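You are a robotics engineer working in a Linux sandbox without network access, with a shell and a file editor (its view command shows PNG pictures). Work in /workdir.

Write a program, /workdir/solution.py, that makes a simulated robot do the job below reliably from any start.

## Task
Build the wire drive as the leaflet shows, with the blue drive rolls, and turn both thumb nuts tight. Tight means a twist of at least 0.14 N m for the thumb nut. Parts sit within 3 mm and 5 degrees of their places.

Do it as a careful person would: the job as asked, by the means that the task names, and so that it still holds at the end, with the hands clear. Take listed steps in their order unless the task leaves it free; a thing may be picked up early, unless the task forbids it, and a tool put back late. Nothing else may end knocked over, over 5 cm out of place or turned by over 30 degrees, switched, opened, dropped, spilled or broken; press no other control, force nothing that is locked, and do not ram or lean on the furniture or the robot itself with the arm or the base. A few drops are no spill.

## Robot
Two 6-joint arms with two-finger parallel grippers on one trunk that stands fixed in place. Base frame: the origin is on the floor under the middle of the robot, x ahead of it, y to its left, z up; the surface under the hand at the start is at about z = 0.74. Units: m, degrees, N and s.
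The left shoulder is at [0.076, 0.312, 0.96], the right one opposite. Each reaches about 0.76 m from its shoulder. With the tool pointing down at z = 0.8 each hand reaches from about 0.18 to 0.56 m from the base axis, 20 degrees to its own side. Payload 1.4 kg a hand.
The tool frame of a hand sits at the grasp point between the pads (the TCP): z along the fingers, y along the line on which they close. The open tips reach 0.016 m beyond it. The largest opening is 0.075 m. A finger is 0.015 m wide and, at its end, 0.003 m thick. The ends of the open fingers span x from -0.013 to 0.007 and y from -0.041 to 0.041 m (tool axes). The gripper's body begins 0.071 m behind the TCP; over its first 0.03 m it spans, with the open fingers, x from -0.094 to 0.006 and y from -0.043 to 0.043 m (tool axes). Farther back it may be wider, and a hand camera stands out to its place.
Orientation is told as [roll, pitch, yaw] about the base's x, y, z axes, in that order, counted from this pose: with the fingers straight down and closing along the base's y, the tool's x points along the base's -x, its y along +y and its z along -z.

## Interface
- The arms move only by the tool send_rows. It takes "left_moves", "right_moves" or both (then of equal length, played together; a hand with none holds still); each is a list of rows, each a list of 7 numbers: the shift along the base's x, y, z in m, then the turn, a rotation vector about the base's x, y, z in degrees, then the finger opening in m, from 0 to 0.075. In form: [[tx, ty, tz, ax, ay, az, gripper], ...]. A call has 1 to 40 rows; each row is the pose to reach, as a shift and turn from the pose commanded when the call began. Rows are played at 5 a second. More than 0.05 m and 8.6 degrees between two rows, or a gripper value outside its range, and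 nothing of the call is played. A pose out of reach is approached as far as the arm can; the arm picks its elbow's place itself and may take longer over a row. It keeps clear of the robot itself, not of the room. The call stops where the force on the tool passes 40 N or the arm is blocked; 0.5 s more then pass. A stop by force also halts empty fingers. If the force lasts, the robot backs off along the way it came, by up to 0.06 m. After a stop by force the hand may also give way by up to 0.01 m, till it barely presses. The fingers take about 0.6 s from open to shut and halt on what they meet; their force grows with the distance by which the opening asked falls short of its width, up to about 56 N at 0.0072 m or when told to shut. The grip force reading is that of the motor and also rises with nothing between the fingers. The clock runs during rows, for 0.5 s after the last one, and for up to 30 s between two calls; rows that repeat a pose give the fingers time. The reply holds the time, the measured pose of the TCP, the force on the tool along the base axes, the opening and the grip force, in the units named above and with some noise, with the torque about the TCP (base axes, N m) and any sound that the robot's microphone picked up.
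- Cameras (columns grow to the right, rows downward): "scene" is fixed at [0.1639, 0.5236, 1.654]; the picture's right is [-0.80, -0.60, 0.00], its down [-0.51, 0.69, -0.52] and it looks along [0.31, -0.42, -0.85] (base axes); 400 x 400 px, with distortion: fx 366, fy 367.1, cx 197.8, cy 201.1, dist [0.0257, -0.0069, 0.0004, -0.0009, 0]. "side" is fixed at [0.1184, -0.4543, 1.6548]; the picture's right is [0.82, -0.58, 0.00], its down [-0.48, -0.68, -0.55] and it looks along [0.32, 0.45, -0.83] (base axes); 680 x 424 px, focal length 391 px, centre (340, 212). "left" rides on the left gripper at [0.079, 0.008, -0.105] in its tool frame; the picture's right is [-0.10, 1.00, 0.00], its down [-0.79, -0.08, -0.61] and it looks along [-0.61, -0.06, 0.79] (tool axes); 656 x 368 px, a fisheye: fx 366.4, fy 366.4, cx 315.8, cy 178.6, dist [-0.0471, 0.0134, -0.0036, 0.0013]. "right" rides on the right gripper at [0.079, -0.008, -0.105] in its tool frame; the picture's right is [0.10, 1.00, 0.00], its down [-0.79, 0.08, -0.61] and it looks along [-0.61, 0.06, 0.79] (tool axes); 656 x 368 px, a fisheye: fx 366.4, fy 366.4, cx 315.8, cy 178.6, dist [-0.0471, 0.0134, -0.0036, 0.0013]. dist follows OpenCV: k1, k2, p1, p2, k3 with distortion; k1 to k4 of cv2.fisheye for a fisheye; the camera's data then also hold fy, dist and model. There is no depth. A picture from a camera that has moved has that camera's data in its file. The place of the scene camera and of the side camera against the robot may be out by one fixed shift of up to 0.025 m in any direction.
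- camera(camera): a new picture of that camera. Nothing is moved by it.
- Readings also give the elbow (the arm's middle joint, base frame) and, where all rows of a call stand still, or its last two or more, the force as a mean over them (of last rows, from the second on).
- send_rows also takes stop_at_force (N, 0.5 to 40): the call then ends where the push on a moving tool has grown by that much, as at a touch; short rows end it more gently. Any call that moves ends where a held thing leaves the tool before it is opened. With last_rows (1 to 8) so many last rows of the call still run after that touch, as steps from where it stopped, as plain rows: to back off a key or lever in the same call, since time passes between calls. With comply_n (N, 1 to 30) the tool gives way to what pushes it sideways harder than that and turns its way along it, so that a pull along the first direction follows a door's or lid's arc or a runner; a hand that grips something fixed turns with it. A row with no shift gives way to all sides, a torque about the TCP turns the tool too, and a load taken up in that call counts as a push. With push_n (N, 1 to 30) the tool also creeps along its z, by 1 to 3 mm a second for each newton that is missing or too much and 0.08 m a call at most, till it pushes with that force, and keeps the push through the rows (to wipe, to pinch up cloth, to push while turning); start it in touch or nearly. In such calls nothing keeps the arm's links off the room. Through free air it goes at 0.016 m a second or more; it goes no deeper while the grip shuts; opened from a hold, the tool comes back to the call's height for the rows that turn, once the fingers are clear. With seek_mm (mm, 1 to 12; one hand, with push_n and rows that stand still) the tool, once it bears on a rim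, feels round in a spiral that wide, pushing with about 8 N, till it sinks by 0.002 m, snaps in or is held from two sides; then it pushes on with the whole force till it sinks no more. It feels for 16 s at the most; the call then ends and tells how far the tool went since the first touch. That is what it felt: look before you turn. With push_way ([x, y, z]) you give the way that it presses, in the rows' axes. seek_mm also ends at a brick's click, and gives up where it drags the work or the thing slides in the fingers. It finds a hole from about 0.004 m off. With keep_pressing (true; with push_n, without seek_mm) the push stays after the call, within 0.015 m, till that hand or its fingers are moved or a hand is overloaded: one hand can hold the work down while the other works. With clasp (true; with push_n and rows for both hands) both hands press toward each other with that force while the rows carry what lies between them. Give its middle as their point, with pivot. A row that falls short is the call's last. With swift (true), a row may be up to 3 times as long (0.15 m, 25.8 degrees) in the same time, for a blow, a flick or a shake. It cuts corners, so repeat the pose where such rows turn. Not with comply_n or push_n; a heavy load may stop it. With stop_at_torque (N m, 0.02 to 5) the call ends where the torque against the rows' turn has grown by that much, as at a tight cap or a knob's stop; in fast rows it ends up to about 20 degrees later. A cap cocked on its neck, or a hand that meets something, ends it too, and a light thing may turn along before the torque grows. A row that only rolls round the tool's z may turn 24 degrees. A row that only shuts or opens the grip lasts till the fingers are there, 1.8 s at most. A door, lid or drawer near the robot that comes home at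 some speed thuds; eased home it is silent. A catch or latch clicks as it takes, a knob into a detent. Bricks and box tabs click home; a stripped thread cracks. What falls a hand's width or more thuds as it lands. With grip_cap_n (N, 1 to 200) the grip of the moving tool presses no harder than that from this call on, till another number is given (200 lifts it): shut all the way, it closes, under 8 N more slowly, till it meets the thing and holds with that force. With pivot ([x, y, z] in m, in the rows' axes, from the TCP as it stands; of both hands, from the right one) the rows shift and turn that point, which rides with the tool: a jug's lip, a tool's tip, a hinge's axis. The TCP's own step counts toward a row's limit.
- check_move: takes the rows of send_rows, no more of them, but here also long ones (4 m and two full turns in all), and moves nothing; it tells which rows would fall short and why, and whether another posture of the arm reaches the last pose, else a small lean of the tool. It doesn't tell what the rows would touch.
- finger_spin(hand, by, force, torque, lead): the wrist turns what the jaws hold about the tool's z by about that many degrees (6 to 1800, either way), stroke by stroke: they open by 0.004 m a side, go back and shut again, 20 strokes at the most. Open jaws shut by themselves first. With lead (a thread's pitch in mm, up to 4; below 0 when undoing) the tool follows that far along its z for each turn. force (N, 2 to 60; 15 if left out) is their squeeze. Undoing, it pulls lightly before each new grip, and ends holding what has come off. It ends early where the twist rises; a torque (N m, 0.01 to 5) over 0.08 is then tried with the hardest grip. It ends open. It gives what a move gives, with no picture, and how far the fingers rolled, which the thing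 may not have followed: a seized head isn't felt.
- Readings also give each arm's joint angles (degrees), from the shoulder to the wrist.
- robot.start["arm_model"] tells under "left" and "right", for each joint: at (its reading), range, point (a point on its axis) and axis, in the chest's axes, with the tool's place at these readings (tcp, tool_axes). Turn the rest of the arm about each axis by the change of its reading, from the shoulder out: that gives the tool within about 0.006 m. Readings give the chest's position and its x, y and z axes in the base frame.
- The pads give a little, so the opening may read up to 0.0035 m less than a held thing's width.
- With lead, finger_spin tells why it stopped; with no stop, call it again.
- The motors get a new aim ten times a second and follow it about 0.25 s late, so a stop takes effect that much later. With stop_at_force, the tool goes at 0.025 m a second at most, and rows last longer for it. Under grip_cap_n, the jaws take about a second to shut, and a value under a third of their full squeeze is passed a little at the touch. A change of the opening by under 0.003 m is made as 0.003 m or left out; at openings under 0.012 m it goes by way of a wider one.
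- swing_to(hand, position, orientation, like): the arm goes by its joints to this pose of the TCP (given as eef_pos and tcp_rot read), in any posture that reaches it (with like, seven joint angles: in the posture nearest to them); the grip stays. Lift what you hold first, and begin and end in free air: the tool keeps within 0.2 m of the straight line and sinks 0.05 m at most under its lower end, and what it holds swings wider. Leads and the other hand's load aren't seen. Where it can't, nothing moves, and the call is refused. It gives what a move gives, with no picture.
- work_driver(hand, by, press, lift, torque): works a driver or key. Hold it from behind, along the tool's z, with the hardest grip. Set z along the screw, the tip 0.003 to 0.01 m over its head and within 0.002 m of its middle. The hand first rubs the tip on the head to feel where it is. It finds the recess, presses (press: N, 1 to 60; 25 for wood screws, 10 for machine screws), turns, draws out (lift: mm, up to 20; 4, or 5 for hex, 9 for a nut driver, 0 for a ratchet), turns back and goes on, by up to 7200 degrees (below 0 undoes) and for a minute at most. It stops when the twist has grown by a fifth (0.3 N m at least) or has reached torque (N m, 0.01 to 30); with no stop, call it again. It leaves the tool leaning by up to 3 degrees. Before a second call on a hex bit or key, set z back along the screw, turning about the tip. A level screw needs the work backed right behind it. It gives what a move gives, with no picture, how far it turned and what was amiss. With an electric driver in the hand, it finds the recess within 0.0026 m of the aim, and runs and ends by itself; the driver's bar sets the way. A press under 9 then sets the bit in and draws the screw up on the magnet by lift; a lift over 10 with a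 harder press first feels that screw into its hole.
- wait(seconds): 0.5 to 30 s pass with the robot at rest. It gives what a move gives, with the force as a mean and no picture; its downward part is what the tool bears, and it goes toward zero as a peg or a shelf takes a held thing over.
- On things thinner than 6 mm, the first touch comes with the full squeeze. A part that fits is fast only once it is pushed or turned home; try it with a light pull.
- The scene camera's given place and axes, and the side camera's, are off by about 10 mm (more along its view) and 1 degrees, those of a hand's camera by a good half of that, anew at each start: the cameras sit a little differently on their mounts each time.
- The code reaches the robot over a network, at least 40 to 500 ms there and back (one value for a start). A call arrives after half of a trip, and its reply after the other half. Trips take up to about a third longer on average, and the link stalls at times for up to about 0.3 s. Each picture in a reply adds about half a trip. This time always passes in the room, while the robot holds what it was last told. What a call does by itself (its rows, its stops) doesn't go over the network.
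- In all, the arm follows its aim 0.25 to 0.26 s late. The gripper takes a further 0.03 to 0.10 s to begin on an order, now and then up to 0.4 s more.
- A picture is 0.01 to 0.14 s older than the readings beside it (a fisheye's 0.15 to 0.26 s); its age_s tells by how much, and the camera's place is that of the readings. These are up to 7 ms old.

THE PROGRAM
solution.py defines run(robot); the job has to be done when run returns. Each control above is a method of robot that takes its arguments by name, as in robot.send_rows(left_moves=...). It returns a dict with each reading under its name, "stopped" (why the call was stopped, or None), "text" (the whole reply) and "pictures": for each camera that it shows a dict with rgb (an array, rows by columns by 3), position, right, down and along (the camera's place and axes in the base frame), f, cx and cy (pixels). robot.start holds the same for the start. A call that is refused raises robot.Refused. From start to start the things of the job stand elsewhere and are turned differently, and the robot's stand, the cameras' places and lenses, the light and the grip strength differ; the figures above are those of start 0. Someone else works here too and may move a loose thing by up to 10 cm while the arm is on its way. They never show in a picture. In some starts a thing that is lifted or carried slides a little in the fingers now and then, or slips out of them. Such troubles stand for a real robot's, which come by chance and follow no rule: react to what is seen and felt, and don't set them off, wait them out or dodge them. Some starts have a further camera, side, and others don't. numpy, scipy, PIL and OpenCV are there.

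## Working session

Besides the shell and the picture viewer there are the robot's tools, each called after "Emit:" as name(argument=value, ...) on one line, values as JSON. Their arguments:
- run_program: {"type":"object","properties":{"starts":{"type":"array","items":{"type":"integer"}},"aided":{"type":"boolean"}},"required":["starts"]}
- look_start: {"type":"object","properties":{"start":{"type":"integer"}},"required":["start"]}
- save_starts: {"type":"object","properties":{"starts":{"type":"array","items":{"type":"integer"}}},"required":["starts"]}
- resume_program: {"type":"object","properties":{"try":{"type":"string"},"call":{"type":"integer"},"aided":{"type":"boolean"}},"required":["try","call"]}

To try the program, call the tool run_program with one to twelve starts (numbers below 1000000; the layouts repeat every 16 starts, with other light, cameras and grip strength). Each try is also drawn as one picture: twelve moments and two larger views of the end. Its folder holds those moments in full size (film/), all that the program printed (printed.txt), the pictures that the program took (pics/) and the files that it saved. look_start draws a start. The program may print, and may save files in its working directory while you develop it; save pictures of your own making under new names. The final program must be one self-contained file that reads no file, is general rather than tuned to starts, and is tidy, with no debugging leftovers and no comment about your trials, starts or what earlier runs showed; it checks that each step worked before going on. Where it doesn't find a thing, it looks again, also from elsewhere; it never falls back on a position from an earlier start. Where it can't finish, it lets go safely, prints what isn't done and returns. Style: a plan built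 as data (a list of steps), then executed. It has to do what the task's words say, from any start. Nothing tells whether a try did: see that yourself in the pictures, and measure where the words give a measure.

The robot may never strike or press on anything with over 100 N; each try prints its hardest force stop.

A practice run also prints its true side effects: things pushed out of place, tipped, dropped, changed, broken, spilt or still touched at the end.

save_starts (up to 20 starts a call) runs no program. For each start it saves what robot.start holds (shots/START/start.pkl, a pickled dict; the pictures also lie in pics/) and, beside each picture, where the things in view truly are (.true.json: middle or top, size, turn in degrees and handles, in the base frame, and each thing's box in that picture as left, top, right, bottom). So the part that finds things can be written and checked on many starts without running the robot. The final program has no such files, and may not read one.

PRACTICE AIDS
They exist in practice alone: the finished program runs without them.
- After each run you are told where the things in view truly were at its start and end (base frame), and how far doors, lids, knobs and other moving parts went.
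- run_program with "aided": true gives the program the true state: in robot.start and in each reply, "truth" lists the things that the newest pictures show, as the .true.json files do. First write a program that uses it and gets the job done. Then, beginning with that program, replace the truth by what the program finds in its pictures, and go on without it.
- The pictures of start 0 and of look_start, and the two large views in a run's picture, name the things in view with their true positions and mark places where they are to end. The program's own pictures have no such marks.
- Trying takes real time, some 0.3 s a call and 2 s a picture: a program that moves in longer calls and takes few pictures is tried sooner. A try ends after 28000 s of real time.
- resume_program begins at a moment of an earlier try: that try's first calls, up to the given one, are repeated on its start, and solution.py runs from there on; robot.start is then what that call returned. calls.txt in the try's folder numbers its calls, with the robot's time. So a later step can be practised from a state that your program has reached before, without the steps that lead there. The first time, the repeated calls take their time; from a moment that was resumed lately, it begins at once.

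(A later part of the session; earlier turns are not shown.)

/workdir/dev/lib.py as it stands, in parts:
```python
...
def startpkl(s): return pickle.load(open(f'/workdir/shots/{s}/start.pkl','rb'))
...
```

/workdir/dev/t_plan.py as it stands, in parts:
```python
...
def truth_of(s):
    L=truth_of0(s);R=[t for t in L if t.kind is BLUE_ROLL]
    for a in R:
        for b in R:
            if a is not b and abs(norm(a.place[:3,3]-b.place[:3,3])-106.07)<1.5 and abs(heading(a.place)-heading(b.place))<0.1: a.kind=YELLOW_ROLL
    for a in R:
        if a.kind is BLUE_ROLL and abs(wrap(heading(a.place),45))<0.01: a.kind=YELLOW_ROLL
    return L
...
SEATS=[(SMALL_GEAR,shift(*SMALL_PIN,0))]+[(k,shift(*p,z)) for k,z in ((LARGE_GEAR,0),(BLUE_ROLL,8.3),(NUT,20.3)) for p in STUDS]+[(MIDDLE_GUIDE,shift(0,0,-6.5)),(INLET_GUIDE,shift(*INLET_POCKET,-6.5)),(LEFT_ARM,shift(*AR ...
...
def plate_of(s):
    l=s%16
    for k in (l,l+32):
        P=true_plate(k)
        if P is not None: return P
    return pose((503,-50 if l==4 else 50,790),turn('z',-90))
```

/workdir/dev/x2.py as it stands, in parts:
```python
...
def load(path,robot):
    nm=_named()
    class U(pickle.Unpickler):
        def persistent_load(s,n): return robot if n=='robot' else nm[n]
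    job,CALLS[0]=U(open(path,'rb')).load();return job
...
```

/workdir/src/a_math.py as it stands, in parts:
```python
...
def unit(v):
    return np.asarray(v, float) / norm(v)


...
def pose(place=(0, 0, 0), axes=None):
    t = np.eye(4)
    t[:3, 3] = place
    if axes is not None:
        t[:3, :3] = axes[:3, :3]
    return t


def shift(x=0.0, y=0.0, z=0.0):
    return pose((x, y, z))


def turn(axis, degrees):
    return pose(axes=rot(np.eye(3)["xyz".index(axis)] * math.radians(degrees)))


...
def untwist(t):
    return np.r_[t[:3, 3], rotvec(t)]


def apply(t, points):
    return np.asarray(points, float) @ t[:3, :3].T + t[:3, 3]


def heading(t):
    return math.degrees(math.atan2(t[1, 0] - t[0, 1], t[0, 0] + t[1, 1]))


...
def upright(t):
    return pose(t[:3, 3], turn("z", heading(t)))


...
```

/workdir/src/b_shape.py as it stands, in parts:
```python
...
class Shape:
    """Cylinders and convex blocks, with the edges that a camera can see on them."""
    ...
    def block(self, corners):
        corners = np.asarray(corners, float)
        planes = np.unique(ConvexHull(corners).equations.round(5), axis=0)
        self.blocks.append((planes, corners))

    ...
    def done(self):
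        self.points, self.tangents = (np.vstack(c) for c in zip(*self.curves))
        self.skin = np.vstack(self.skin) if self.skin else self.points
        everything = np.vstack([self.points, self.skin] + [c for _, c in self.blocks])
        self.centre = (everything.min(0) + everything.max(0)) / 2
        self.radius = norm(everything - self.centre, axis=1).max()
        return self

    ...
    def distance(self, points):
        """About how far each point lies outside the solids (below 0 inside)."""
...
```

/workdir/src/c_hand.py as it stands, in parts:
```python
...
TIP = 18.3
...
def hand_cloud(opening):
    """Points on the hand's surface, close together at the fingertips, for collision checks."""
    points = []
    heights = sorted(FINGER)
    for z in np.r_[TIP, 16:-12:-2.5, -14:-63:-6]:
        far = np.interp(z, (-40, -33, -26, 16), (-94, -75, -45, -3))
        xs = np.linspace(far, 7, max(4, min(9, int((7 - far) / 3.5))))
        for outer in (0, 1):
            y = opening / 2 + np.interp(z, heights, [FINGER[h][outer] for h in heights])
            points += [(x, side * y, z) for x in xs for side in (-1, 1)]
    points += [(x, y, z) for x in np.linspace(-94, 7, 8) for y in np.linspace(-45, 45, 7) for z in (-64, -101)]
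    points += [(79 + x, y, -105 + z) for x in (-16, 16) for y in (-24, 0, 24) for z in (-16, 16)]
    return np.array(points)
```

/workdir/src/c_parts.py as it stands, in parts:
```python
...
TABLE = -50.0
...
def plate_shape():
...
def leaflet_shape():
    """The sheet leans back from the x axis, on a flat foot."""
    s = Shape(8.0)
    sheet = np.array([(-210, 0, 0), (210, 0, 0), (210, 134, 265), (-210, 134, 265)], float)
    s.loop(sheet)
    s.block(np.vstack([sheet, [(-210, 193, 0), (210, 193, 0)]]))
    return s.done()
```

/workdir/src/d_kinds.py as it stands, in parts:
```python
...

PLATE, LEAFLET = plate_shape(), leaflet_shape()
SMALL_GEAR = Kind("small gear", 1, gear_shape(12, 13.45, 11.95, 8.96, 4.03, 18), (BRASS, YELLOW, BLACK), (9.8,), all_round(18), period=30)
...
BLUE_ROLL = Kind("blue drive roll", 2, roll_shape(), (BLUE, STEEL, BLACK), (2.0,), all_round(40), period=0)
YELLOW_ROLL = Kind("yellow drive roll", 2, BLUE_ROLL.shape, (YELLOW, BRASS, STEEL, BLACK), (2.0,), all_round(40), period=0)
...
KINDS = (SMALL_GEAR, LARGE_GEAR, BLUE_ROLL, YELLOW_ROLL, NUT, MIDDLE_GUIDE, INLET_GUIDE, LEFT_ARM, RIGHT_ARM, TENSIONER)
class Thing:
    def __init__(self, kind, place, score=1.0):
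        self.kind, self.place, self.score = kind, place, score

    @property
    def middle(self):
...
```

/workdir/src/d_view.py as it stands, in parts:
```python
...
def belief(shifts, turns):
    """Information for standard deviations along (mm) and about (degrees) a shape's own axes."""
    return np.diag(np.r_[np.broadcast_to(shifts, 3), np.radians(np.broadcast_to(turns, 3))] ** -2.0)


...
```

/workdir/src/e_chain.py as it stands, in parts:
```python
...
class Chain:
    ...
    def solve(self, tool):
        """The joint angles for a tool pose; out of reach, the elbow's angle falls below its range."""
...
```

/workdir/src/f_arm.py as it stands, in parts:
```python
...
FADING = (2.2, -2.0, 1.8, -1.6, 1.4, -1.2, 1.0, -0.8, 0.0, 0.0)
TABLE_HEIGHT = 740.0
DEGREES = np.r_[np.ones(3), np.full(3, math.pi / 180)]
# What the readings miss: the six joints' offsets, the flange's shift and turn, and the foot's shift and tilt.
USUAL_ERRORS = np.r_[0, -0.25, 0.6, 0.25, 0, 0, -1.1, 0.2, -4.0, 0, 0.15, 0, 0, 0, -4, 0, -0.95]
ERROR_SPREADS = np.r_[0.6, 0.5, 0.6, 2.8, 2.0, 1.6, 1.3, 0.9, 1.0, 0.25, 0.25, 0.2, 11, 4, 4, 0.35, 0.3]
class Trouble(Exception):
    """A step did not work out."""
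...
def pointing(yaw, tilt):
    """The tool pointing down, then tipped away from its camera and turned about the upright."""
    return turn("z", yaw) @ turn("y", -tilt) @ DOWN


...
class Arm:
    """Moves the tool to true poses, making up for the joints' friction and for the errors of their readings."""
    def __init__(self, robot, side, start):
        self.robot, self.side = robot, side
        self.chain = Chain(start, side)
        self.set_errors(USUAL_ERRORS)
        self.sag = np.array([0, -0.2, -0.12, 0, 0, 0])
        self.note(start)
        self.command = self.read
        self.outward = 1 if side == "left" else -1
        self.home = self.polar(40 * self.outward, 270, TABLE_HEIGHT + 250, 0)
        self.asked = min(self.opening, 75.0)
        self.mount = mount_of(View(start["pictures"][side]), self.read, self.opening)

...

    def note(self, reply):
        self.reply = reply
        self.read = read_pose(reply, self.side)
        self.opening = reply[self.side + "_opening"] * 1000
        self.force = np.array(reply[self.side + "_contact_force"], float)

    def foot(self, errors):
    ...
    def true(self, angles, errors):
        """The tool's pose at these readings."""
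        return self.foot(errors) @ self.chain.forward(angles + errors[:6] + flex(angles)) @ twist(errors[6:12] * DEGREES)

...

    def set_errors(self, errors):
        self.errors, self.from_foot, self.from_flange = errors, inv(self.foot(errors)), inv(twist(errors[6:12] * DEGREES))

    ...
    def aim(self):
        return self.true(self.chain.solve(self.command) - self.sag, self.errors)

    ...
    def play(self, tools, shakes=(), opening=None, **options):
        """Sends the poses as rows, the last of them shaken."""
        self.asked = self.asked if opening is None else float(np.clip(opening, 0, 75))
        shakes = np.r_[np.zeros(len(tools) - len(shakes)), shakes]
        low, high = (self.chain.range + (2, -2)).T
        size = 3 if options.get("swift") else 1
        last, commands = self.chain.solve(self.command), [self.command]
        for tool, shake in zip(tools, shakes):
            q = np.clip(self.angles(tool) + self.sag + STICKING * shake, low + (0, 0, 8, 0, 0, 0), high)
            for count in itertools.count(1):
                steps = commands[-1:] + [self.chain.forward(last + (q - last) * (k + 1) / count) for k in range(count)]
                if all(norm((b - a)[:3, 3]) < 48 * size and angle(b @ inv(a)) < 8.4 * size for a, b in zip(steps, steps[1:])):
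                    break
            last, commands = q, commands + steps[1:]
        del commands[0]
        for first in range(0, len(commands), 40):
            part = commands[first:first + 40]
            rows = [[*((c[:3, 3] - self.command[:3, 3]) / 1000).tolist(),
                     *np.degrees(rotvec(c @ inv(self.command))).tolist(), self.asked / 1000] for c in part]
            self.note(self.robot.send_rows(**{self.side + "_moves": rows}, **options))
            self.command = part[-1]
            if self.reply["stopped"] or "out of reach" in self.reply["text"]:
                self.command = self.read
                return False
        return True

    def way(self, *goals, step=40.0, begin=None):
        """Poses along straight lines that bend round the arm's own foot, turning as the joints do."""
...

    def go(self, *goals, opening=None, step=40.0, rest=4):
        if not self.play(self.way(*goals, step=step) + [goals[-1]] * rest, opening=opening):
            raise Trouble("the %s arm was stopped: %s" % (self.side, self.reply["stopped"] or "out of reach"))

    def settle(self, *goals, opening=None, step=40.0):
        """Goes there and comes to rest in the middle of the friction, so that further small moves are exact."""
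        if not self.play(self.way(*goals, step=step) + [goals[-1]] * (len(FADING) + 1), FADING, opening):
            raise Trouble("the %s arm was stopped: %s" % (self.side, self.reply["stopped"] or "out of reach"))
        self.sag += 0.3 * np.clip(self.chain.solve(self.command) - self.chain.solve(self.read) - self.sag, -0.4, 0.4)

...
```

```bash
cd /workdir; for r in 022; do echo == $r; cat runs/${r}_start4/solution.py | cut -c1-260; cut -c1-200 runs/${r}_start4/out.txt | tail -52; done
```

```text
== 022
import sys; sys.path.insert(0,'/workdir/dev')
from x2 import *
@logged
def run(robot):
    robot=Counting(robot);t0=time.time()
    J=load('/workdir/runs/019_start4/ck_n.pkl',robot);B=J.bench;st=PLAN[5];arm=J.arm;width=26
    plate=J.sight()
    seat=inv(B.plate)@arm.tool@J.held;seat=st.seat@turn('z',heading(seat))
    G=plate@seat
    def rep(t): print(t,CALLS[0],'%.0f'%arm.reply['time_s'],'real %.0f'%(time.time()-t0),d6(G,arm.tool@J.held),'lag',arm.chain.solve(arm.command)-arm.chain.solve(arm.read),arm.reply[arm.side+'_moment'],fmt(arm.opening),arm.reply[arm.side+'_gripper_force'])
    def at(z,a=0): return shift(z=z)@G@turn('z',a)@inv(J.held)
    J.feel(G,7.8,0)
    arm.play([at(-2,a) for a in np.linspace(-5,-40,8)]+[at(-2,-40)]*2,zigzag(10));rep('turned')
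    arm.play([at(z,-40) for z in (3,8,12,16,16,16,16,16)],zigzag(8));rep('pulled')
    arm.play([at(z,-40) for z in (12,8,6)]);a=-40;hi,lo=75,-75;tot=40
    for k in range(22):
        n=math.ceil((hi-a)/18);arm.play([arm.aim]+[at(-2,x) for x in np.r_[np.linspace(a,hi,n+1)[1:],[hi]*4]],(1.8,-1.4,1,0),opening=width+9,swift=True);rep('back')
        n=math.ceil((hi-lo)/7.5);ok=arm.play([arm.aim]+[at(-3,x) for x in np.linspace(hi,lo,n+1)[1:]],opening=0,grip_cap_n=20,stop_at_torque=0.15)
        a=d6(G,arm.tool@J.held)[5];tot+=hi-a;rep('turned %.0f'%tot)
        if not ok and tot>1900: break
    n=math.ceil((40-a)/18);arm.play([arm.aim]+[at(-2,x) for x in np.r_[np.linspace(a,40,max(n,3)+1)[1:],[40]*4]],(1.8,-1.4,1,0),opening=width+9,swift=True);rep('back')
    save(J,'t')
    arm.grip(0,grip_cap_n=200);rep('shut')
    for a in range(38,-50,-2):
        if not arm.play([at(-2,a)]): break
        rep('t %d'%a)
    arm.grip(width+9)
back 163 414 real 222 [-0.39  0.55  3.59  0.51 -0.29 74.92] lag [-0.12  0.72 -0.6   0.15 -0.28 -0.25] [0.0, 0.0, 0.02] 34.60 0.2
turned 2131 164 420 real 232 [  1.61  -0.77   2.83  -0.25  -0.08 -74.5 ] lag [ 0.15  0.53 -0.19 -0.56  0.19  0.59] [0.08, -0.18, 0.03] 24.70 18.3
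back 165 424 real 237 [ 0.14 -0.85  1.35  0.1  -0.46 75.01] lag [-0.22  0.58 -0.81  0.14 -0.48 -0.26] [-0.05, -0.03, 0.0] 34.60 0.0
   !! 166 send_rows stopped in row 5 (right hand): the torque grew by the amount asked; the commanded pose is now the measured one ["right joints allow a turn about the tool's z of: [170.0, -60.0]", '
turned 2151 166 426 real 240 [-1.15 -0.46  3.35  0.03  0.11 55.48] lag [0. 0. 0. 0. 0. 0.] [0.02, 0.04, -0.16] 24.70 18.7
back 167 429 real 244 [-0.66 -0.56 -1.24 -0.18 -0.14 40.75] lag [-0.15 -0.4   0.47 -0.66  0.    0.53] [0.0, -0.03, -0.03] 34.60 0.0
== checkpoint t call 167
shut 168 430 real 246 [-0.17  0.18 -1.02 -0.04 -0.13 40.72] lag [-0.06 -0.29  0.29 -0.46 -0.    0.6 ] [-0.01, 0.0, -0.01] 24.80 49.9
t 38 169 431 real 247 [-0.26  0.12 -0.92 -0.04 -0.11 40.12] lag [-0.05 -0.43  0.6  -0.87  0.35  1.99] [-0.01, 0.02, 0.12] 24.80 49.3
t 36 170 432 real 249 [-0.04  0.44 -0.79  0.05 -0.01 38.21] lag [ 0.02 -0.33  0.43 -0.71  0.49  2.13] [-0.12, 0.14, 0.23] 24.80 49.6
t 34 171 432 real 251 [-0.6  -0.31 -1.39 -0.08  0.01 36.54] lag [-0.05 -0.43  0.49 -0.8   0.61  2.36] [0.05, 0.02, 0.18] 24.80 50.2
t 32 172 433 real 253 [-0.32 -0.21 -1.48 -0.13 -0.03 34.64] lag [-0.02 -0.49  0.59 -0.9   0.63  2.48] [0.02, 0.01, 0.24] 24.80 50.3
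t 30 173 434 real 254 [ 0.35  0.62 -0.77 -0.11  0.01 32.43] lag [ 0.1  -0.49  0.76 -1.    0.66  2.39] [0.01, -0.1, 0.29] 24.80 49.8
t 28 174 435 real 256 [-0.    0.42 -0.95 -0.09  0.05 30.53] lag [ 0.07 -0.46  0.65 -0.88  0.71  2.44] [-0.12, -0.1, 0.23] 24.80 49.8
t 26 175 436 real 257 [-0.44  0.16 -0.93 -0.01  0.01 28.6 ] lag [-0.01 -0.35  0.45 -0.69  0.67  2.44] [0.01, 0.05, 0.29] 24.80 50.0
t 24 176 437 real 259 [-0.29  0.43 -1.02 -0.    0.04 27.2 ] lag [ 0.04 -0.41  0.53 -0.75  0.87  3.06] [-0.04, -0.06, 0.41] 24.70 49.8
t 22 177 438 real 260 [-1.09  0.16 -0.81  0.   -0.06 25.26] lag [-0.09 -0.47  0.7  -0.85  0.78  3.02] [-0.01, -0.04, 0.39] 24.70 50.4
t 20 178 439 real 262 [-0.88  0.56 -1.01 -0.06 -0.09 22.86] lag [-0.05 -0.6   0.9  -0.91  0.68  2.66] [0.0, -0.09, 0.36] 24.50 50.0
t 18 179 440 real 264 [-0.96  0.84 -1.09 -0.03  0.08 21.19] lag [ 0.03 -0.58  0.82 -0.78  0.95  3.  ] [-0.01, -0.1, 0.3] 24.50 49.6
t 16 180 440 real 265 [-0.76  0.95 -1.27  0.1  -0.04 19.83] lag [ 0.   -0.49  0.62 -0.61  0.97  3.63] [-0.05, -0.06, 0.47] 24.50 49.8
t 14 181 442 real 268 [-1.39  0.96 -0.96  0.17 -0.09 18.3 ] lag [-0.07 -0.52  0.73 -0.65  1.03  4.03] [0.02, 0.0, 0.56] 24.30 49.4
t 12 182 442 real 270 [-0.85  1.85 -1.17  0.1  -0.12 16.1 ] lag [ 0.03 -0.74  1.09 -0.82  1.01  3.92] [0.02, 0.06, 0.56] 24.10 50.5
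t 10 183 443 real 271 [-1.02  2.13 -1.05  0.19 -0.03 14.8 ] lag [ 0.06 -0.68  1.   -0.67  1.26  4.61] [-0.04, 0.1, 0.71] 24.10 50.6
t 8 184 444 real 273 [-0.93  2.18 -1.35  0.17 -0.15 13.77] lag [ 0.05 -0.78  1.14 -0.78  1.45  5.56] [-0.04, 0.04, 0.75] 24.10 49.7
t 6 185 445 real 275 [-1.41  2.2  -1.14  0.29 -0.28 12.11] lag [-0.05 -0.77  1.15 -0.71  1.37  5.83] [0.07, 0.14, 0.87] 24.30 50.4
t 4 186 446 real 276 [-1.56  2.44 -1.22  0.35 -0.31  9.37] lag [-0.08 -0.77  1.12 -0.57  1.09  5.11] [0.06, 0.16, 0.74] 24.50 49.4
t 2 187 447 real 278 [-1.55  2.32 -1.31  0.35 -0.28  7.17] lag [-0.08 -0.7   0.96 -0.41  1.06  4.91] [0.09, 0.09, 0.65] 24.70 49.9
t 0 188 448 real 280 [-1.73  2.22 -1.11  0.35 -0.24  4.77] lag [-0.11 -0.65  0.9  -0.33  0.96  4.5 ] [0.03, 0.15, 0.61] 24.70 50.1
t -2 189 449 real 281 [-1.19  2.5  -1.3   0.36 -0.21  2.27] lag [-0.04 -0.6   0.76 -0.17  0.85  4.08] [0.04, 0.04, 0.53] 24.80 50.3
t -4 190 450 real 283 [-1.18  2.67 -1.1   0.36 -0.18  0.27] lag [-0.02 -0.59  0.78 -0.15  0.88  4.1 ] [0.0, 0.05, 0.52] 24.80 49.5
t -6 191 451 real 285 [-1.14  2.65 -1.29  0.36 -0.14 -2.23] lag [-0.02 -0.55  0.66 -0.02  0.75  3.61] [0.03, -0.01, 0.41] 24.70 49.9
t -8 192 452 real 287 [-1.21  2.96 -1.27  0.46 -0.05 -4.62] lag [-0.01 -0.47  0.5   0.2   0.64  3.24] [0.05, 0.01, 0.29] 24.70 49.4
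t -10 193 453 real 288 [-1.12  3.44 -0.96  0.51  0.11 -6.79] lag [ 0.06 -0.37  0.37  0.4   0.7   3.12] [-0.05, -0.02, 0.31] 24.50 50.3
t -12 194 454 real 290 [-1.05  3.55 -0.94  0.65  0.1  -9.32] lag [ 0.02 -0.26  0.14  0.61  0.43  2.61] [0.0, 0.03, 0.27] 24.50 50.4
t -14 195 454 real 292 [ -0.75   3.48  -0.94   0.69   0.03 -10.55] lag [ 0.03 -0.17 -0.03  0.76  0.56  3.39] [0.03, 0.05, 0.38] 24.30 50.1
t -16 196 455 real 294 [ -0.06   3.37  -1.25   0.56   0.09 -12.12] lag [ 0.14 -0.1  -0.24  0.9   0.82  3.88] [0.05, -0.06, 0.43] 24.10 50.1
t -18 197 456 real 296 [  0.41   3.43  -0.85   0.64  -0.06 -13.98] lag [ 0.13 -0.04 -0.25  0.87  0.68  4.06] [-0.02, -0.1, 0.49] 24.10 50.1
t -20 198 457 real 298 [  0.4    3.02  -1.26   0.55  -0.08 -15.28] lag [ 0.13 -0.03 -0.37  0.99  0.9   4.73] [0.08, -0.05, 0.7] 24.10 49.6
t -22 199 458 real 300 [  0.68   3.23  -1.46   0.55  -0.06 -16.48] lag [ 0.19  0.03 -0.53  1.23  1.13  5.57] [-0.01, 0.07, 0.72] 24.10 50.5
t -24 200 459 real 302 [ -0.05   3.13  -1.14   0.73   0.03 -18.08] lag [ 0.1   0.27 -0.93  1.68  1.13  5.9 ] [-0.02, 0.09, 0.88] 24.30 49.8
t -26 201 460 real 304 [  0.15   3.75  -0.96   0.67  -0.06 -20.6 ] lag [ 0.13 -0.   -0.38  1.28  0.94  5.44] [0.11, 0.05, 0.7] 24.50 49.6
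t -28 202 461 real 305 [  0.32   3.04  -1.28   0.58  -0.06 -23.3 ] lag [ 0.11  0.06 -0.55  1.27  0.78  4.74] [-0.01, -0.03, 0.55] 24.70 50.2
t -30 203 462 real 307 [  0.86   2.8   -1.22   0.38  -0.09 -25.49] lag [ 0.18  0.01 -0.41  1.05  0.83  4.6 ] [-0.07, -0.05, 0.57] 24.70 50.1
t -32 204 463 real 308 [  0.72   2.01  -1.23   0.4   -0.15 -27.72] lag [ 0.09  0.14 -0.66  1.13  0.66  4.32] [0.02, 0.0, 0.52] 24.80 49.8
t -34 205 463 real 310 [  0.42   1.44  -0.79   0.15  -0.37 -30.27] lag [ 0.03 -0.25  0.21  0.24  0.52  3.71] [0.07, 0.11, 0.43] 24.80 49.9
t -36 206 464 real 312 [  0.93   1.    -1.11   0.02  -0.26 -32.64] lag [ 0.11 -0.09 -0.16  0.42  0.6   3.4 ] [0.03, -0.02, 0.38] 24.70 50.5
t -38 207 465 real 313 [  0.94   0.73  -1.1    0.11  -0.21 -34.44] lag [ 0.08  0.16 -0.63  0.81  0.59  3.59] [-0.03, -0.03, 0.36] 24.70 50.3
t -40 208 466 real 315 [  1.83   1.25  -0.85  -0.08  -0.3  -37.26] lag [ 0.22 -0.14  0.03  0.16  0.5   2.9 ] [0.03, 0.04, 0.26] 24.50 50.1
t -42 209 467 real 316 [  1.14   0.7   -1.23   0.11  -0.22 -39.06] lag [ 0.08  0.13 -0.61  0.73  0.4   3.  ] [0.01, 0.02, 0.35] 24.50 49.9
t -44 210 468 real 318 [  0.94   0.8   -0.85   0.12  -0.3  -40.28] lag [ 0.06  0.12 -0.5   0.76  0.49  3.77] [0.15, 0.04, 0.56] 24.30 50.1
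t -46 211 469 real 320 [  1.16   1.01  -1.24   0.21  -0.25 -42.08] lag [ 0.08  0.25 -0.86  1.14  0.46  4.01] [0.0, 0.0, 0.48] 24.10 50.2
t -48 212 470 real 322 [  1.61   1.35  -0.88   0.13  -0.43 -43.93] lag [ 0.13  0.01 -0.31  0.72  0.44  4.23] [0.06, 0.07, 0.64] 24.10 50.0
```

```bash
cd /workdir; cp -r src /tmp/src_old
python3 - <<'E'
import re
p='src/f_arm.py';s=open(p).read()
s=s.replace("self.note(","self.update(").replace("def note(","def update(")
s=s.replace('''    def set_errors(self, errors):''','''    def drawn_in(self, tool):
        """The pose, moved toward the arm's foot as far as it takes to bring it within reach."""
        inward = pose(unit((self.chain.base - tool[:3, 3]) * (1, 1, 0)) * 2)
        for _ in range(100):
            if self.angles(tool)[2] > LEAST_BEND:
                break
            tool = inward @ tool
        return tool

    def set_errors(self, errors):''')
s=s.replace("TABLE_HEIGHT = 740.0\n","TABLE_HEIGHT = 740.0\nLEAST_BEND = 12.0\n")
s=s.replace("low + (0, 0, 8, 0, 0, 0), high)","low + (0, 0, 5, 0, 0, 0), high)")
s=s.replace('''        self.force = np.array(reply[self.side + "_contact_force"], float)
''','''        self.moment = np.array(reply[self.side + "_moment"], float)
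''')
s=s.replace('''    def go(self, *goals, opening=None, step=40.0, rest=4):
        if not self.play(self.way(*goals, step=step) + [goals[-1]] * rest, opening=opening):
            raise Trouble("the %s arm was stopped: %s" % (self.side, self.reply["stopped"] or "out of reach"))

    def settle(self, *goals, opening=None, step=40.0):
        """Goes there and comes to rest in the middle of the friction, so that further small moves are exact."""
        if not self.play(self.way(*goals, step=step) + [goals[-1]] * (len(FADING) + 1), FADING, opening):
            raise Trouble("the %s arm was stopped: %s" % (self.side, self.reply["stopped"] or "out of reach"))
''','''    def go(self, *goals, opening=None, step=40.0, ending=(0, 0, 0)):
        if not self.play(self.way(*goals, step=step) + [goals[-1]] * (len(ending) + 1), ending, opening):
            raise Trouble("the %s arm stopped short: %s" % (self.side, self.reply["stopped"] or "out of reach"))

    def settle(self, *goals, step=40.0):
        """Goes there and comes to rest in the middle of the friction, so that further small moves are exact."""
        self.go(*goals, step=step, ending=FADING)
''')
open(p,'w').write(s)
p='src/c_hand.py';s=open(p).read()
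s=s.replace('''    return np.array(points)''','''    points += [(32 * math.cos(a) - 44, 32 * math.sin(a), z) for a in np.arange(10) * math.pi / 5 for z in range(-120, -221, -25)]
    return np.array(points)''')
s=s.replace('''    points += [(x, y, z) for x in np.linspace(-94, 7, 8) for y in np.linspace(-45, 45, 7) for z in (-64, -101)]''','''    points += [(x, y, z) for x in np.linspace(-94, 7, 8) for y in np.linspace(-45, 45, 7) for z in (-64, -101)]''')
open(p,'w').write(s)
p='src/c_parts.py';s=open(p).read()
s=s.replace('''    s.block(np.vstack([sheet, [(-210, 193, 0), (210, 193, 0)]]))
    return s.done()
''','''    s.block(np.vstack([sheet, [(-210, 193, 0), (210, 193, 0)]]))
    return s.done()


def platform_shape():
    """The board that carries the arms, in the base frame."""
    s = Shape(50.0)
    s.box((-75, 172), (-432, 432), (840, 893))
    return s.done()
''')
open(p,'w').write(s)
p='src/d_kinds.py';s=open(p).read()
s=s.replace("PLATE, LEAFLET = plate_shape(), leaflet_shape()","PLATE, LEAFLET, PLATFORM = plate_shape(), leaflet_shape(), platform_shape()")
open(p,'w').write(s)
E
cat > src/h_bench.py <<'E'


# ---------------------------------------------------------------- what is known of the bench

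class Bench:
    """The plate, the loose things and the fitted ones, and the arms' errors as they show against the plate."""

    def __init__(self, arms):
        self.arms = arms
        self.plate = self.leaflet = None
        self.sights, self.loose, self.fitted, self.bare = [], [], {}, []

    def assembly(self, plate=None, without=None):
        plate = self.plate if plate is None else plate
        return [(PLATE, plate)] + [(t.kind.shape, plate @ t.place) for t in self.fitted.values() if t is not without]

    def fixtures(self):
        return [(PLATFORM, np.eye(4))] + ([] if self.leaflet is None else [(LEAFLET, self.leaflet)])

    def solids(self, without=None):
        loose = [(t.kind.shape, t.place) for t in self.loose if t is not without and not t.lost]
        return self.assembly(without=without) + self.fixtures() + loose

    def add_sight(self, view, found):
        """Takes in one more view of the plate, and fits the plate's place and both arms' errors to all of them."""
        weight = inv(inv(found.information + belief(50, 20)) * 2 + inv(belief(0.3, 0.1)))
        self.sights.append((view.arm, view.angles, inv(found.place) @ view.tool, weight))
        self.plate = upright(found.place) if self.plate is None else self.plate
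        state = np.r_[self.plate[:3, 3], heading(self.plate), np.concatenate([arm.errors for arm in self.arms])]
        usual = np.r_[0, 0, TABLE_HEIGHT - TABLE, 0, np.tile(USUAL_ERRORS, len(self.arms))]
        prior = np.r_[0, 0, 1.5 ** -2, 0, np.tile(ERROR_SPREADS ** -2.0, len(self.arms))]
        size = len(USUAL_ERRORS)
        for round_ in range(3):
            left, right = np.diag(prior), -prior * (state - usual)
            for arm, angles, seen, weight in self.sights:
                own = np.r_[0:4, 4 + size * self.arms.index(arm) + np.arange(size)]

                def miss(x):
                    return untwist(seen @ inv(arm.true(angles, x[4:])) @ pose(x[:3], turn("z", x[3])))

                now = miss(state[own])
                slope = np.array([miss(state[own] + 0.01 * e) - now for e in np.eye(4 + size)]).T * 100
                trust = weight / (1 + now @ weight @ now / 40) if round_ else weight
                left[np.ix_(own, own)] += slope.T @ trust @ slope
                right[own] -= slope.T @ trust @ now
            state = state + np.linalg.solve(left, right)
        self.plate = pose(state[:3], turn("z", state[3]))
        for arm, errors in zip(self.arms, state[4:].reshape(-1, size)):
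            arm.set_errors(errors)

    def room(self, points, without=None, enough=20.0):
        """The least distance of the points from the table and from all that stands on it or hangs over it."""
        least = min(enough, points[:, 2].min() - (self.plate[2, 3] + TABLE) + 6)
        low, high = points.min(0), points.max(0)
        for shape, place in self.solids(without):
            centre = apply(place, shape.centre)
            if norm(centre - np.clip(centre, low, high)) < shape.radius + enough:
                near = points[norm(points - centre, axis=1) < shape.radius + enough]
                if len(near):
                    doubt = 12 * (shape is LEAFLET) + 5 * (shape is PLATFORM)
                    least = min(least, shape.distance(apply(inv(place), near)).min() - doubt)
        return least

    def route(self, arm, goal, cloud):
        """The corners of the lowest way up, across and down on which these points of the tool keep clear."""
        routes = []
        for pull, level in itertools.product((0, 90, 180), TABLE_HEIGHT + np.array([62, 100, 116, 145, 185, 235])):
            first, last = (arm.drawn_in(shift(z=max(0, level - apply(end, cloud)[:, 2].min())) @ end) for end in (arm.aim, goal))
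            across = arm.way(last, begin=first, step=20)
            middle = across[len(across) // 2]
            corners = [first] + [pose(unit((arm.chain.base - middle[:3, 3]) * (1, 1, 0)) * pull) @ middle] * (pull > 0) + [last]
            tools = [first] + arm.way(*corners[1:], begin=first, step=20)
            routes.append((min(self.room(apply(tool, cloud)) for tool in tools), corners))
            if routes[-1][0] > 14:
                break
        return max(routes, key=lambda route: route[0])[1]

    def travel(self, arm, goal, opening=None, load=None):
        """Sends the other arm home, then takes this one over all that is in the way to the goal."""
        for other in self.arms:
            if other is not arm and norm(other.aim[:3, 3] - other.home[:3, 3]) > 30:
                self.move(other, other.home)
        self.move(arm, goal, opening, load)

    def move(self, arm, goal, opening=None, load=None):
        cloud = hand_cloud(round(max(arm.opening, opening or 0)))
        if load is not None:
            cloud = np.vstack([cloud, apply(load.held, load.thing.kind.shape.skin[::3])])
        corners = []
        for corner in self.route(arm, goal, cloud):
            if min(norm(corner[:3, 3] - end[:3, 3]) for end in (arm.aim, goal)) > 3:
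                corners += [corner] * 3
        arm.go(*corners, goal, opening=opening, step=40.0 if load is None else 24.0)
E
cat > src/i_grips.py <<'E'


# ---------------------------------------------------------------- choosing arm and grip

TILTS = (-24, -16, -8, 0, 8, 16, 24, 32, 40, 46, 52)
PICKING_GAP, PLACING_GAP = 14, 7


class Grip:
    """The tool's pose in a part's frame. Grips of one style differ only by a turn that the part doesn't show."""

    def __init__(self, kind, closing, tilt, floor):
        tool = pointing(closing, tilt)
        tips, pad = apply(tool, ((7, 0, TIP), (-3, 0, TIP))), apply(tool, (1, 0, 12))
        self.tool = shift(kind.hold[0] - pad[0], kind.hold[1] - pad[1], floor - tips[:, 2].min()) @ tool
        self.closing, self.tilt, self.floor, self.width = closing, tilt, floor, kind.widths[closing]
        self.style = (tilt, floor, 0 if kind.round else closing)
        self.cost = ((tilt - 10) / 22) ** 2 + (floor - kind.floors[0]) / 6


@functools.lru_cache(maxsize=None)
def grips_of(kind):
    """The grips in which only the pads touch the part."""
    grips = [Grip(kind, *choice) for choice in itertools.product(kind.widths, TILTS, kind.floors)]
    return [grip for grip in grips if all(kind.shape.distance(apply(grip.tool, hand_cloud(round(grip.width + gap)))).min() > 1.2
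                                          for gap in (4, PICKING_GAP))]


def strain(arm, tool):
    """How awkward this pose is for the arm: 0 is easy, from 1 on it is out of bounds."""
    q = arm.angles(tool)
    margin = np.minimum(q - arm.chain.range[:, 0], arm.chain.range[:, 1] - q)
    wrist = apply(tool, arm.chain.wrist) - arm.chain.base
    return max(0.0, (48 - q[2]) / (48 - LEAST_BEND), (22 - np.delete(margin, 2).min()) / 18, (260 - norm(wrist[:2])) / 100)


def effort(arm, tool):
    worst = strain(arm, tool)
    return math.inf if worst >= 1 else 4 * worst ** 2 + (arm.angles(tool)[5] / 110) ** 2


def cost_of(bench, arm, tool, opening, without):
    """The effort of this pose, and more where the hand comes near to something, there or on its way up."""
    cost = effort(arm, tool)
    if cost == math.inf:
        return cost
    cloud = hand_cloud(round(opening))
    tools = [shift(z=rise) @ tool for rise in (0, 12, 25)] + [arm.drawn_in(shift(z=rise) @ tool) for rise in (50, 90)]
    room = bench.room(np.vstack([apply(t, cloud) for t in tools]), without, 7.0)
    return math.inf if room < 0.8 else cost + (7 - room) ** 2 / 10


def holds(bench, thing, place, gap):
    """The arms and grips that can hold the thing at this place, as (cost, arm, grip), best first."""
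    costs = [(cost_of(bench, arm, place @ grip.tool, grip.width + gap, thing) + grip.cost / 2, arm, grip)
             for arm in bench.arms for grip in grips_of(thing.kind)]
    return sorted((c for c in costs if c[0] < math.inf), key=lambda c: c[0])


class Way:
    """One carry: this arm takes the thing with this grip and brings it to the end, which is its seat if final."""

    def __init__(self, cost, arm, grip, thing, end, final=True):
        self.cost, self.arm, self.grip, self.thing, self.end, self.final = cost, arm, grip, thing, end, final


def direct_ways(thing, end, takes, puts):
    best = {(arm, grip.style): (cost, grip) for cost, arm, grip in reversed(puts)}
    return [Way(cost + best[arm, grip.style][0], arm, grip, thing, end @ turn("z", best[arm, grip.style][1].closing - grip.closing))
            for cost, arm, grip in takes if (arm, grip.style) in best]


def free_places(bench, thing):
    """Places and turns in which the thing would stand on bare mat, well clear of all else."""
    kind = thing.kind
    around = 34 + kind.shape.radius
    ring = np.array([(r * math.cos(a), r * math.sin(a), 20) for r in (around / 2, around) for a in np.arange(16) * math.pi / 8])
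    return [pose(point, thing.place) @ turn("z", yaw) @ pose(-kind.shape.centre * (1, 1, 0))
            for point in bench.bare if bench.room(point + ring, thing) > 2 for yaw in range(0, 360, 45)]


def relay_ways(bench, thing, takes, puts):
    """Ways to set the thing down where one of the grips in puts can take it up again."""
    def varied(options):
        return list({(arm, grip.tilt, grip.closing // 90): (cost, arm, grip) for cost, arm, grip in reversed(options[:80])}.values())

    def best(options, place):
        return min(((cost + effort(arm, place @ grip.tool), cost, arm, grip) for cost, arm, grip in options), key=lambda o: o[0])

    takes, puts = (sorted(varied(options), key=lambda o: o[0])[:8] for options in (takes, puts))
    legs = sorted(((best(takes, place), best(puts, place), place) for place in free_places(bench, thing)),
                  key=lambda leg: leg[0][0] + leg[1][0] + norm(leg[2][:2, 3] - thing.place[:2, 3]) / 500)
    return [Way(sum(cost + cost_of(bench, arm, place @ grip.tool, grip.width + PICKING_GAP, thing) for _, cost, arm, grip in (first, last)),
                first[2], first[3], thing, place, False) for first, last, place in legs[:20]]


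def best_way(bench, things, seat, relay):
    """The easiest way to bring one of the things to the seat, by way of the mat where that is much easier."""
    ways, options = [], []
    for thing in things:
        takes, puts = holds(bench, thing, thing.place, PICKING_GAP), holds(bench, thing, seat, PLACING_GAP)
        ways += direct_ways(thing, seat, takes, puts)
        options += [(thing, takes, puts)] * bool(takes and puts)
    least = min((way.cost for way in ways), default=math.inf)
    for thing, takes, puts in options:
        if least == math.inf or relay and takes[0][0] + puts[0][0] + 2.5 < least:
            ways += [way for way in relay_ways(bench, thing, takes, puts) if way.cost + 2.5 < least]
    return min(ways, key=lambda way: way.cost, default=None)
E
python3 - <<'E'
p='/workdir/src/d_kinds.py';s=open(p).read()
s=s.replace('''        self.kind, self.place, self.score = kind, place, score
''','''        self.kind, self.place, self.score = kind, place, score
        self.lost = False
''')
open(p,'w').write(s)
E
cat > dev/t_way.py <<'E'
from t_plan import *
def leaflet_of(s):
    for k in (s%16,s%16+32):
        for f in glob.glob(f'/workdir/shots/{k}/pics/*.true.json'):
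            for t in json.load(open(f))['things']:
                if t['name']=='leaflet':
                    T=pose(np.array(t['centre'])*1000,turn('z',t['yaw']))@shift(0,-96+7,0);T[2,3]=740;return T
def things_of(s):
    out={}
    for k in (s%16,s%16+32):
        for t in truth_of(k): out.setdefault(tuple(t.place[:2,3].round()),t)
    P=plate_of(s)
    for t in out.values():
        if t.kind in(BLUE_ROLL,YELLOW_ROLL): t.kind=YELLOW_ROLL if min(norm(apply(P,(x,y,-50))-t.place[:3,3]) for x,y in ((265,-40),(190,35)))<3 else BLUE_ROLL
    return list(out.values())
if __name__=='__main__':
  for s in map(int,sys.argv[1:]):
    d=startpkl(s);B=Bench([Arm(None,n,d) for n in ('left','right')]);B.plate=plate_of(s);B.loose=things_of(s);B.leaflet=leaflet_of(s)
    B.bare=apply(B.plate,[(x,y,TABLE) for x in range(-280,281,40) for y in range(-160,161,40)])
    print('---',s,len(B.loose))
    for k,seat in SEATS:
        t0=time.time()
        for relay in (True,False):
            w=best_way(B,[t for t in B.loose if t.kind is k],B.plate@seat,relay)
            if w is None: print(k.name,'NONE',[t.place[:2,3] for t in B.loose if t.kind is k]);break
            if w.cost>3.5 or not w.final or not relay: print(k.name,w.thing.place[:2,3].round(),w.arm.side,round(w.cost,1),'tilt',w.grip.tilt,w.grip.closing,w.grip.floor,w.arm.angles(w.thing.place@w.grip.tool).round(),w.arm.angles(w.end@w.grip.tool).round(),'' if w.final else 'RELAY %s'%w.end[:2,3].round(),round(time.time()-t0,1))
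            if w.final: B.loose.remove(w.thing);break
            w.thing.place=w.end
        B.fitted[len(B.fitted)]=Thing(k,seat)
E
mv src/j_job.py /tmp/j_job_old.py; cd dev; python3 -c "
from lib import *
for k in KINDS: print(k.name,len(grips_of(k)),sorted({g.tilt for g in grips_of(k)}),sorted({g.closing for g in grips_of(k)}) if not k.round else '')
"; (python3 t_way.py 0 1 2 3 4 5 6 7 > /tmp/w1.txt 2>&1 &  python3 t_way.py 8 9 10 11 12 13 14 15 > /tmp/w2.txt 2>&1; wait); cat /tmp/w1.txt /tmp/w2.txt
```

```text
small gear 264 [-24, -16, -8, 0, 8, 16, 24, 32, 40, 46, 52] 
large gear 0 [] 
blue drive roll 264 [-24, -16, -8, 0, 8, 16, 24, 32, 40, 46, 52] 
yellow drive roll 264 [-24, -16, -8, 0, 8, 16, 24, 32, 40, 46, 52] 
thumb nut 0 [] 
middle guide 88 [-24, -16, -8, 0, 8, 16, 24, 32, 40, 46, 52] [0, 90, 180, 270]
inlet guide 44 [-24, -16, -8, 0, 8, 16, 24, 32, 40, 46, 52] [0, 180]
left pressure arm 88 [-24, -16, -8, 0, 8, 16, 24, 32, 40, 46, 52] [0, 90, 180, 270]
right pressure arm 88 [-24, -16, -8, 0, 8, 16, 24, 32, 40, 46, 52] [0, 90, 180, 270]
tensioner 0 [] []
--- 0 14
large gear NONE [array([382.  , 245.02]), array([388.  , 327.02])]
large gear NONE [array([382.  , 245.02]), array([388.  , 327.02])]
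thumb nut NONE [array([452., -96.]), array([ 408., -290.])]
thumb nut NONE [array([452., -96.]), array([ 408., -290.])]
inlet guide [442. 281.] left 5.1 tilt -8 180 20.0 [-6. 45. 91. 47. 83. 60.] [ 14.  49.  74.  55.  82. 104.]  0.2
tensioner NONE [array([ 619.22, -128.71]), array([ 623.79, -190.67])]
tensioner NONE [array([ 619.22, -128.71]), array([ 623.79, -190.67])]
--- 1 14
large gear NONE [array([492.99, 162.02]), array([333.  , 271.02])]
large gear NONE [array([492.99, 162.02]), array([333.  , 271.02])]
blue drive roll [557. -55.] right 3.7 tilt 40 195 2.0 [ 18.  68.  52.  44.  52. -66.] [ 31.  45.  85.  18.  63. -36.]  0.9
thumb nut NONE [array([ 465., -158.]), array([ 458., -293.])]
thumb nut NONE [array([ 465., -158.]), array([ 458., -293.])]
inlet guide [490. 235.] left 3.7 tilt 16 0 20.0 [  8.  47.  85.  48.  74. -88.] [ 21.  51.  66.  56.  75. -68.]  0.2
tensioner NONE [array([ 592.91, -129.54]), array([ 615.08, -222.94])]
tensioner NONE [array([ 592.91, -129.54]), array([ 615.08, -222.94])]
--- 2 15
large gear NONE [array([371.  , 300.02]), array([415.  , 370.02])]
large gear NONE [array([371.  , 300.02]), array([415.  , 370.02])]
thumb nut NONE [array([ 622., -180.]), array([ 430., -333.])]
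thumb nut NONE [array([ 622., -180.]), array([ 430., -333.])]
inlet guide [460. 279.] left 5.2 tilt -8 180 20.0 [-5. 49. 85. 50. 83. 59.] [ 14.  49.  74.  55.  82. 104.]  0.1
tensioner NONE [array([597.56, -65.99]), array([ 665.08, -181.25])]
tensioner NONE [array([597.56, -65.99]), array([ 665.08, -181.25])]
--- 3 14
large gear NONE [array([362.  , 165.02]), array([438.  , 281.02])]
large gear NONE [array([362.  , 165.02]), array([438.  , 281.02])]
thumb nut NONE [array([ 540., -189.]), array([ 389., -221.])]
thumb nut NONE [array([ 540., -189.]), array([ 389., -221.])]
inlet guide [514. 339.] left 4.1 tilt 0 0 25.0 [  0.  50.  79.  51.  90. -99.] [ 27.  59.  51.  70.  89. -63.]  0.1
tensioner NONE [array([606.93, -16.95]), array([ 609.98, -217.74])]
tensioner NONE [array([606.93, -16.95]), array([ 609.98, -217.74])]
--- 4 14
large gear NONE [array([339.99,  58.02]), array([426.99, 256.02])]
large gear NONE [array([339.99,  58.02]), array([426.99, 256.02])]
thumb nut NONE [array([ 626., -350.]), array([ 357., -331.])]
thumb nut NONE [array([ 626., -350.]), array([ 357., -331.])]
inlet guide [525. 201.] left 3.7 tilt 16 0 20.0 [ 11.  56.  68.  55.  74. -86.] [ 32.  65.  40.  66.  76. -57.]  0.1
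tensioner NONE [array([ 609.02, -251.44]), array([ 726.96, -256.05])]
tensioner NONE [array([ 609.02, -251.44]), array([ 726.96, -256.05])]
--- 5 15
large gear NONE [array([487.  , 282.02]), array([494.01, 420.02])]
large gear NONE [array([487.  , 282.02]), array([494.01, 420.02])]
thumb nut NONE [array([ 642., -139.]), array([ 393., -263.])]
thumb nut NONE [array([ 642., -139.]), array([ 393., -263.])]
inlet guide [568. 165.] left 4.2 tilt 32 0 20.0 [ 11.  52.  79.  24.  69. -36.] [ 16.  47.  76.  47.  59. -72.]  0.1
tensioner NONE [array([544.79, -57.44]), array([ 650.87, -217.04])]
tensioner NONE [array([544.79, -57.44]), array([ 650.87, -217.04])]
--- 6 14
large gear NONE [array([413.  , 184.02]), array([366.  , 330.02])]
large gear NONE [array([413.  , 184.02]), array([366.  , 330.02])]
thumb nut NONE [array([ 524., -242.]), array([ 401., -165.])]
thumb nut NONE [array([ 524., -242.]), array([ 401., -165.])]
tensioner NONE [array([523.97, -81.04]), array([ 601.74, -220.46])]
tensioner NONE [array([523.97, -81.04]), array([ 601.74, -220.46])]
--- 7 15
large gear NONE [array([373.  , 215.02]), array([462.  , 374.02])]
large gear NONE [array([373.  , 215.02]), array([462.  , 374.02])]
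thumb nut NONE [array([ 517., -194.]), array([ 337., -280.])]
thumb nut NONE [array([ 517., -194.]), array([ 337., -280.])]
inlet guide [420. 276.] left 3.7 tilt 16 0 20.0 [  3.  33. 109.  37.  74. -87.] [ 21.  51.  67.  56.  75. -68.]  0.2
right pressure arm [673. 200.] left 5.3 tilt 40 90 33.5 [ 15.  69.  46.  27. 106.  20.] [ 35.  49.  72.  24. 111.  29.]  0.2
tensioner NONE [array([ 615.8 , -130.49]), array([ 667.54, -242.66])]
tensioner NONE [array([ 615.8 , -130.49]), array([ 667.54, -242.66])]
--- 8 15
large gear NONE [array([ 396.01, -110.98]), array([ 579.01, -103.98])]
large gear NONE [array([ 396.01, -110.98]), array([ 579.01, -103.98])]
thumb nut NONE [array([ 258., -410.]), array([ 100., -488.])]
thumb nut NONE [array([ 258., -410.]), array([ 100., -488.])]
tensioner NONE [array([ 334.74, -431.98]), array([ 340.01, -551.56])]
tensioner NONE [array([ 334.74, -431.98]), array([ 340.01, -551.56])]
--- 9 15
large gear NONE [array([408.  , 274.02]), array([437.  , 410.02])]
large gear NONE [array([408.  , 274.02]), array([437.  , 410.02])]
thumb nut NONE [array([ 674., -126.]), array([ 371., -283.])]
thumb nut NONE [array([ 674., -126.]), array([ 371., -283.])]
middle guide [572. 207.] left 1.2 tilt 16 90 20.0 [ 10.  62.  57.  46.  85. -17.] [ -3.  46.  86.  39. 104.  58.] RELAY [503. 330.] 1.1
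middle guide [503. 330.] left 1.1 tilt 24 0 20.0 [ -6.  40.  99.  20.  77. -32.] [ 26.  54.  61.  53.  68. -62.]  1.3
inlet guide [418. 193.] left 4.9 tilt 0 0 25.0 [  23.   34.  109.   37.   89. -104.] [ 27.  59.  51.  70.  89. -63.]  0.2
tensioner NONE [array([539.93, -73.94]), array([ 521.39, -297.51])]
tensioner NONE [array([539.93, -73.94]), array([ 521.39, -297.51])]
--- 10 14
large gear NONE [array([370.  , 191.02]), array([493.99, 390.02])]
large gear NONE [array([370.  , 191.02]), array([493.99, 390.02])]
thumb nut NONE [array([482., -91.]), array([ 362., -162.])]
thumb nut NONE [array([482., -91.]), array([ 362., -162.])]
middle guide [506. 184.] left 1.2 tilt 8 90 20.0 [ 15.  55.  70.  47.  87. -18.] [ 26.  36. 106.  32.  94.  37.] RELAY [383. 130.] 1.0
middle guide [383. 130.] left 1.3 tilt 24 0 20.0 [ 24.  29. 118.  18.  70. -53.] [ 26.  54.  61.  53.  68. -62.]  1.3
tensioner NONE [array([561.08, -44.06]), array([ 606.34, -171.57])]
tensioner NONE [array([561.08, -44.06]), array([ 606.34, -171.57])]
--- 11 15
large gear NONE [array([387.  , 162.02]), array([434.99, 382.02])]
large gear NONE [array([387.  , 162.02]), array([434.99, 382.02])]
thumb nut NONE [array([ 522., -228.]), array([ 414., -203.])]
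thumb nut NONE [array([ 522., -228.]), array([ 414., -203.])]
middle guide [596. 173.] left 1.4 tilt 24 90 20.0 [13. 61. 60. 35. 86. -8.] [ 14.  42.  96.  22. 104.  34.] RELAY [503. 210.] 0.9
middle guide [503. 210.] left 1.3 tilt 24 0 20.0 [  8.  44.  90.  32.  69. -57.] [ 26.  54.  61.  53.  68. -62.]  1.2
tensioner NONE [array([572.79, -59.33]), array([ 608.8, -263. ])]
tensioner NONE [array([572.79, -59.33]), array([ 608.8, -263. ])]
--- 12 15
large gear NONE [array([403.  , 287.02]), array([449.99, 368.02])]
large gear NONE [array([403.  , 287.02]), array([449.99, 368.02])]
thumb nut NONE [array([ 603., -255.]), array([ 516., -219.])]
thumb nut NONE [array([ 603., -255.]), array([ 516., -219.])]
inlet guide [489. 295.] left 5.1 tilt -8 180 20.0 [-7. 56. 70. 58. 84. 54.] [ 14.  49.  74.  55.  82. 104.]  0.1
tensioner NONE [array([472.84, -89.47]), array([ 585.02, -124.56])]
tensioner NONE [array([472.84, -89.47]), array([ 585.02, -124.56])]
--- 13 15
large gear NONE [array([392.01, 266.02]), array([485.  , 405.02])]
large gear NONE [array([392.01, 266.02]), array([485.  , 405.02])]
thumb nut NONE [array([ 621., -138.]), array([ 338., -249.])]
thumb nut NONE [array([ 621., -138.]), array([ 338., -249.])]
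inlet guide [478. 303.] left 3.6 tilt 16 0 20.0 [ -1.  43.  91.  44.  74. -84.] [ 21.  51.  66.  56.  75. -68.]  0.2
tensioner NONE [array([544.16, -69.57]), array([ 725.16, -212.43])]
tensioner NONE [array([544.16, -69.57]), array([ 725.16, -212.43])]
--- 14 15
large gear NONE [array([466.99, 164.02]), array([365.  , 317.02])]
large gear NONE [array([466.99, 164.02]), array([365.  , 317.02])]
thumb nut NONE [array([ 522., -211.]), array([ 460., -268.])]
thumb nut NONE [array([ 522., -211.]), array([ 460., -268.])]
inlet guide [483. 318.] left 5.1 tilt -8 180 20.0 [-10.  55.  72.  57.  84.  54.] [ 14.  49.  74.  55.  82. 104.]  0.1
tensioner NONE [array([590.44, -74.07]), array([ 598.12, -243.59])]
tensioner NONE [array([590.44, -74.07]), array([ 598.12, -243.59])]
--- 15 14
large gear NONE [array([410.99, 287.02]), array([481.01, 376.02])]
large gear NONE [array([410.99, 287.02]), array([481.01, 376.02])]
thumb nut NONE [array([640., -93.]), array([ 451., -303.])]
thumb nut NONE [array([640., -93.]), array([ 451., -303.])]
inlet guide [496. 158.] left 4.1 tilt 24 0 25.0 [ 14.  48.  82.  43.  67. -72.] [ 19.  48.  71.  52.  67. -70.]  0.2
tensioner NONE [array([ 636.96, -136.95]), array([ 636.56, -263.01])]
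tensioner NONE [array([ 636.96, -136.95]), array([ 636.56, -263.01])]
```

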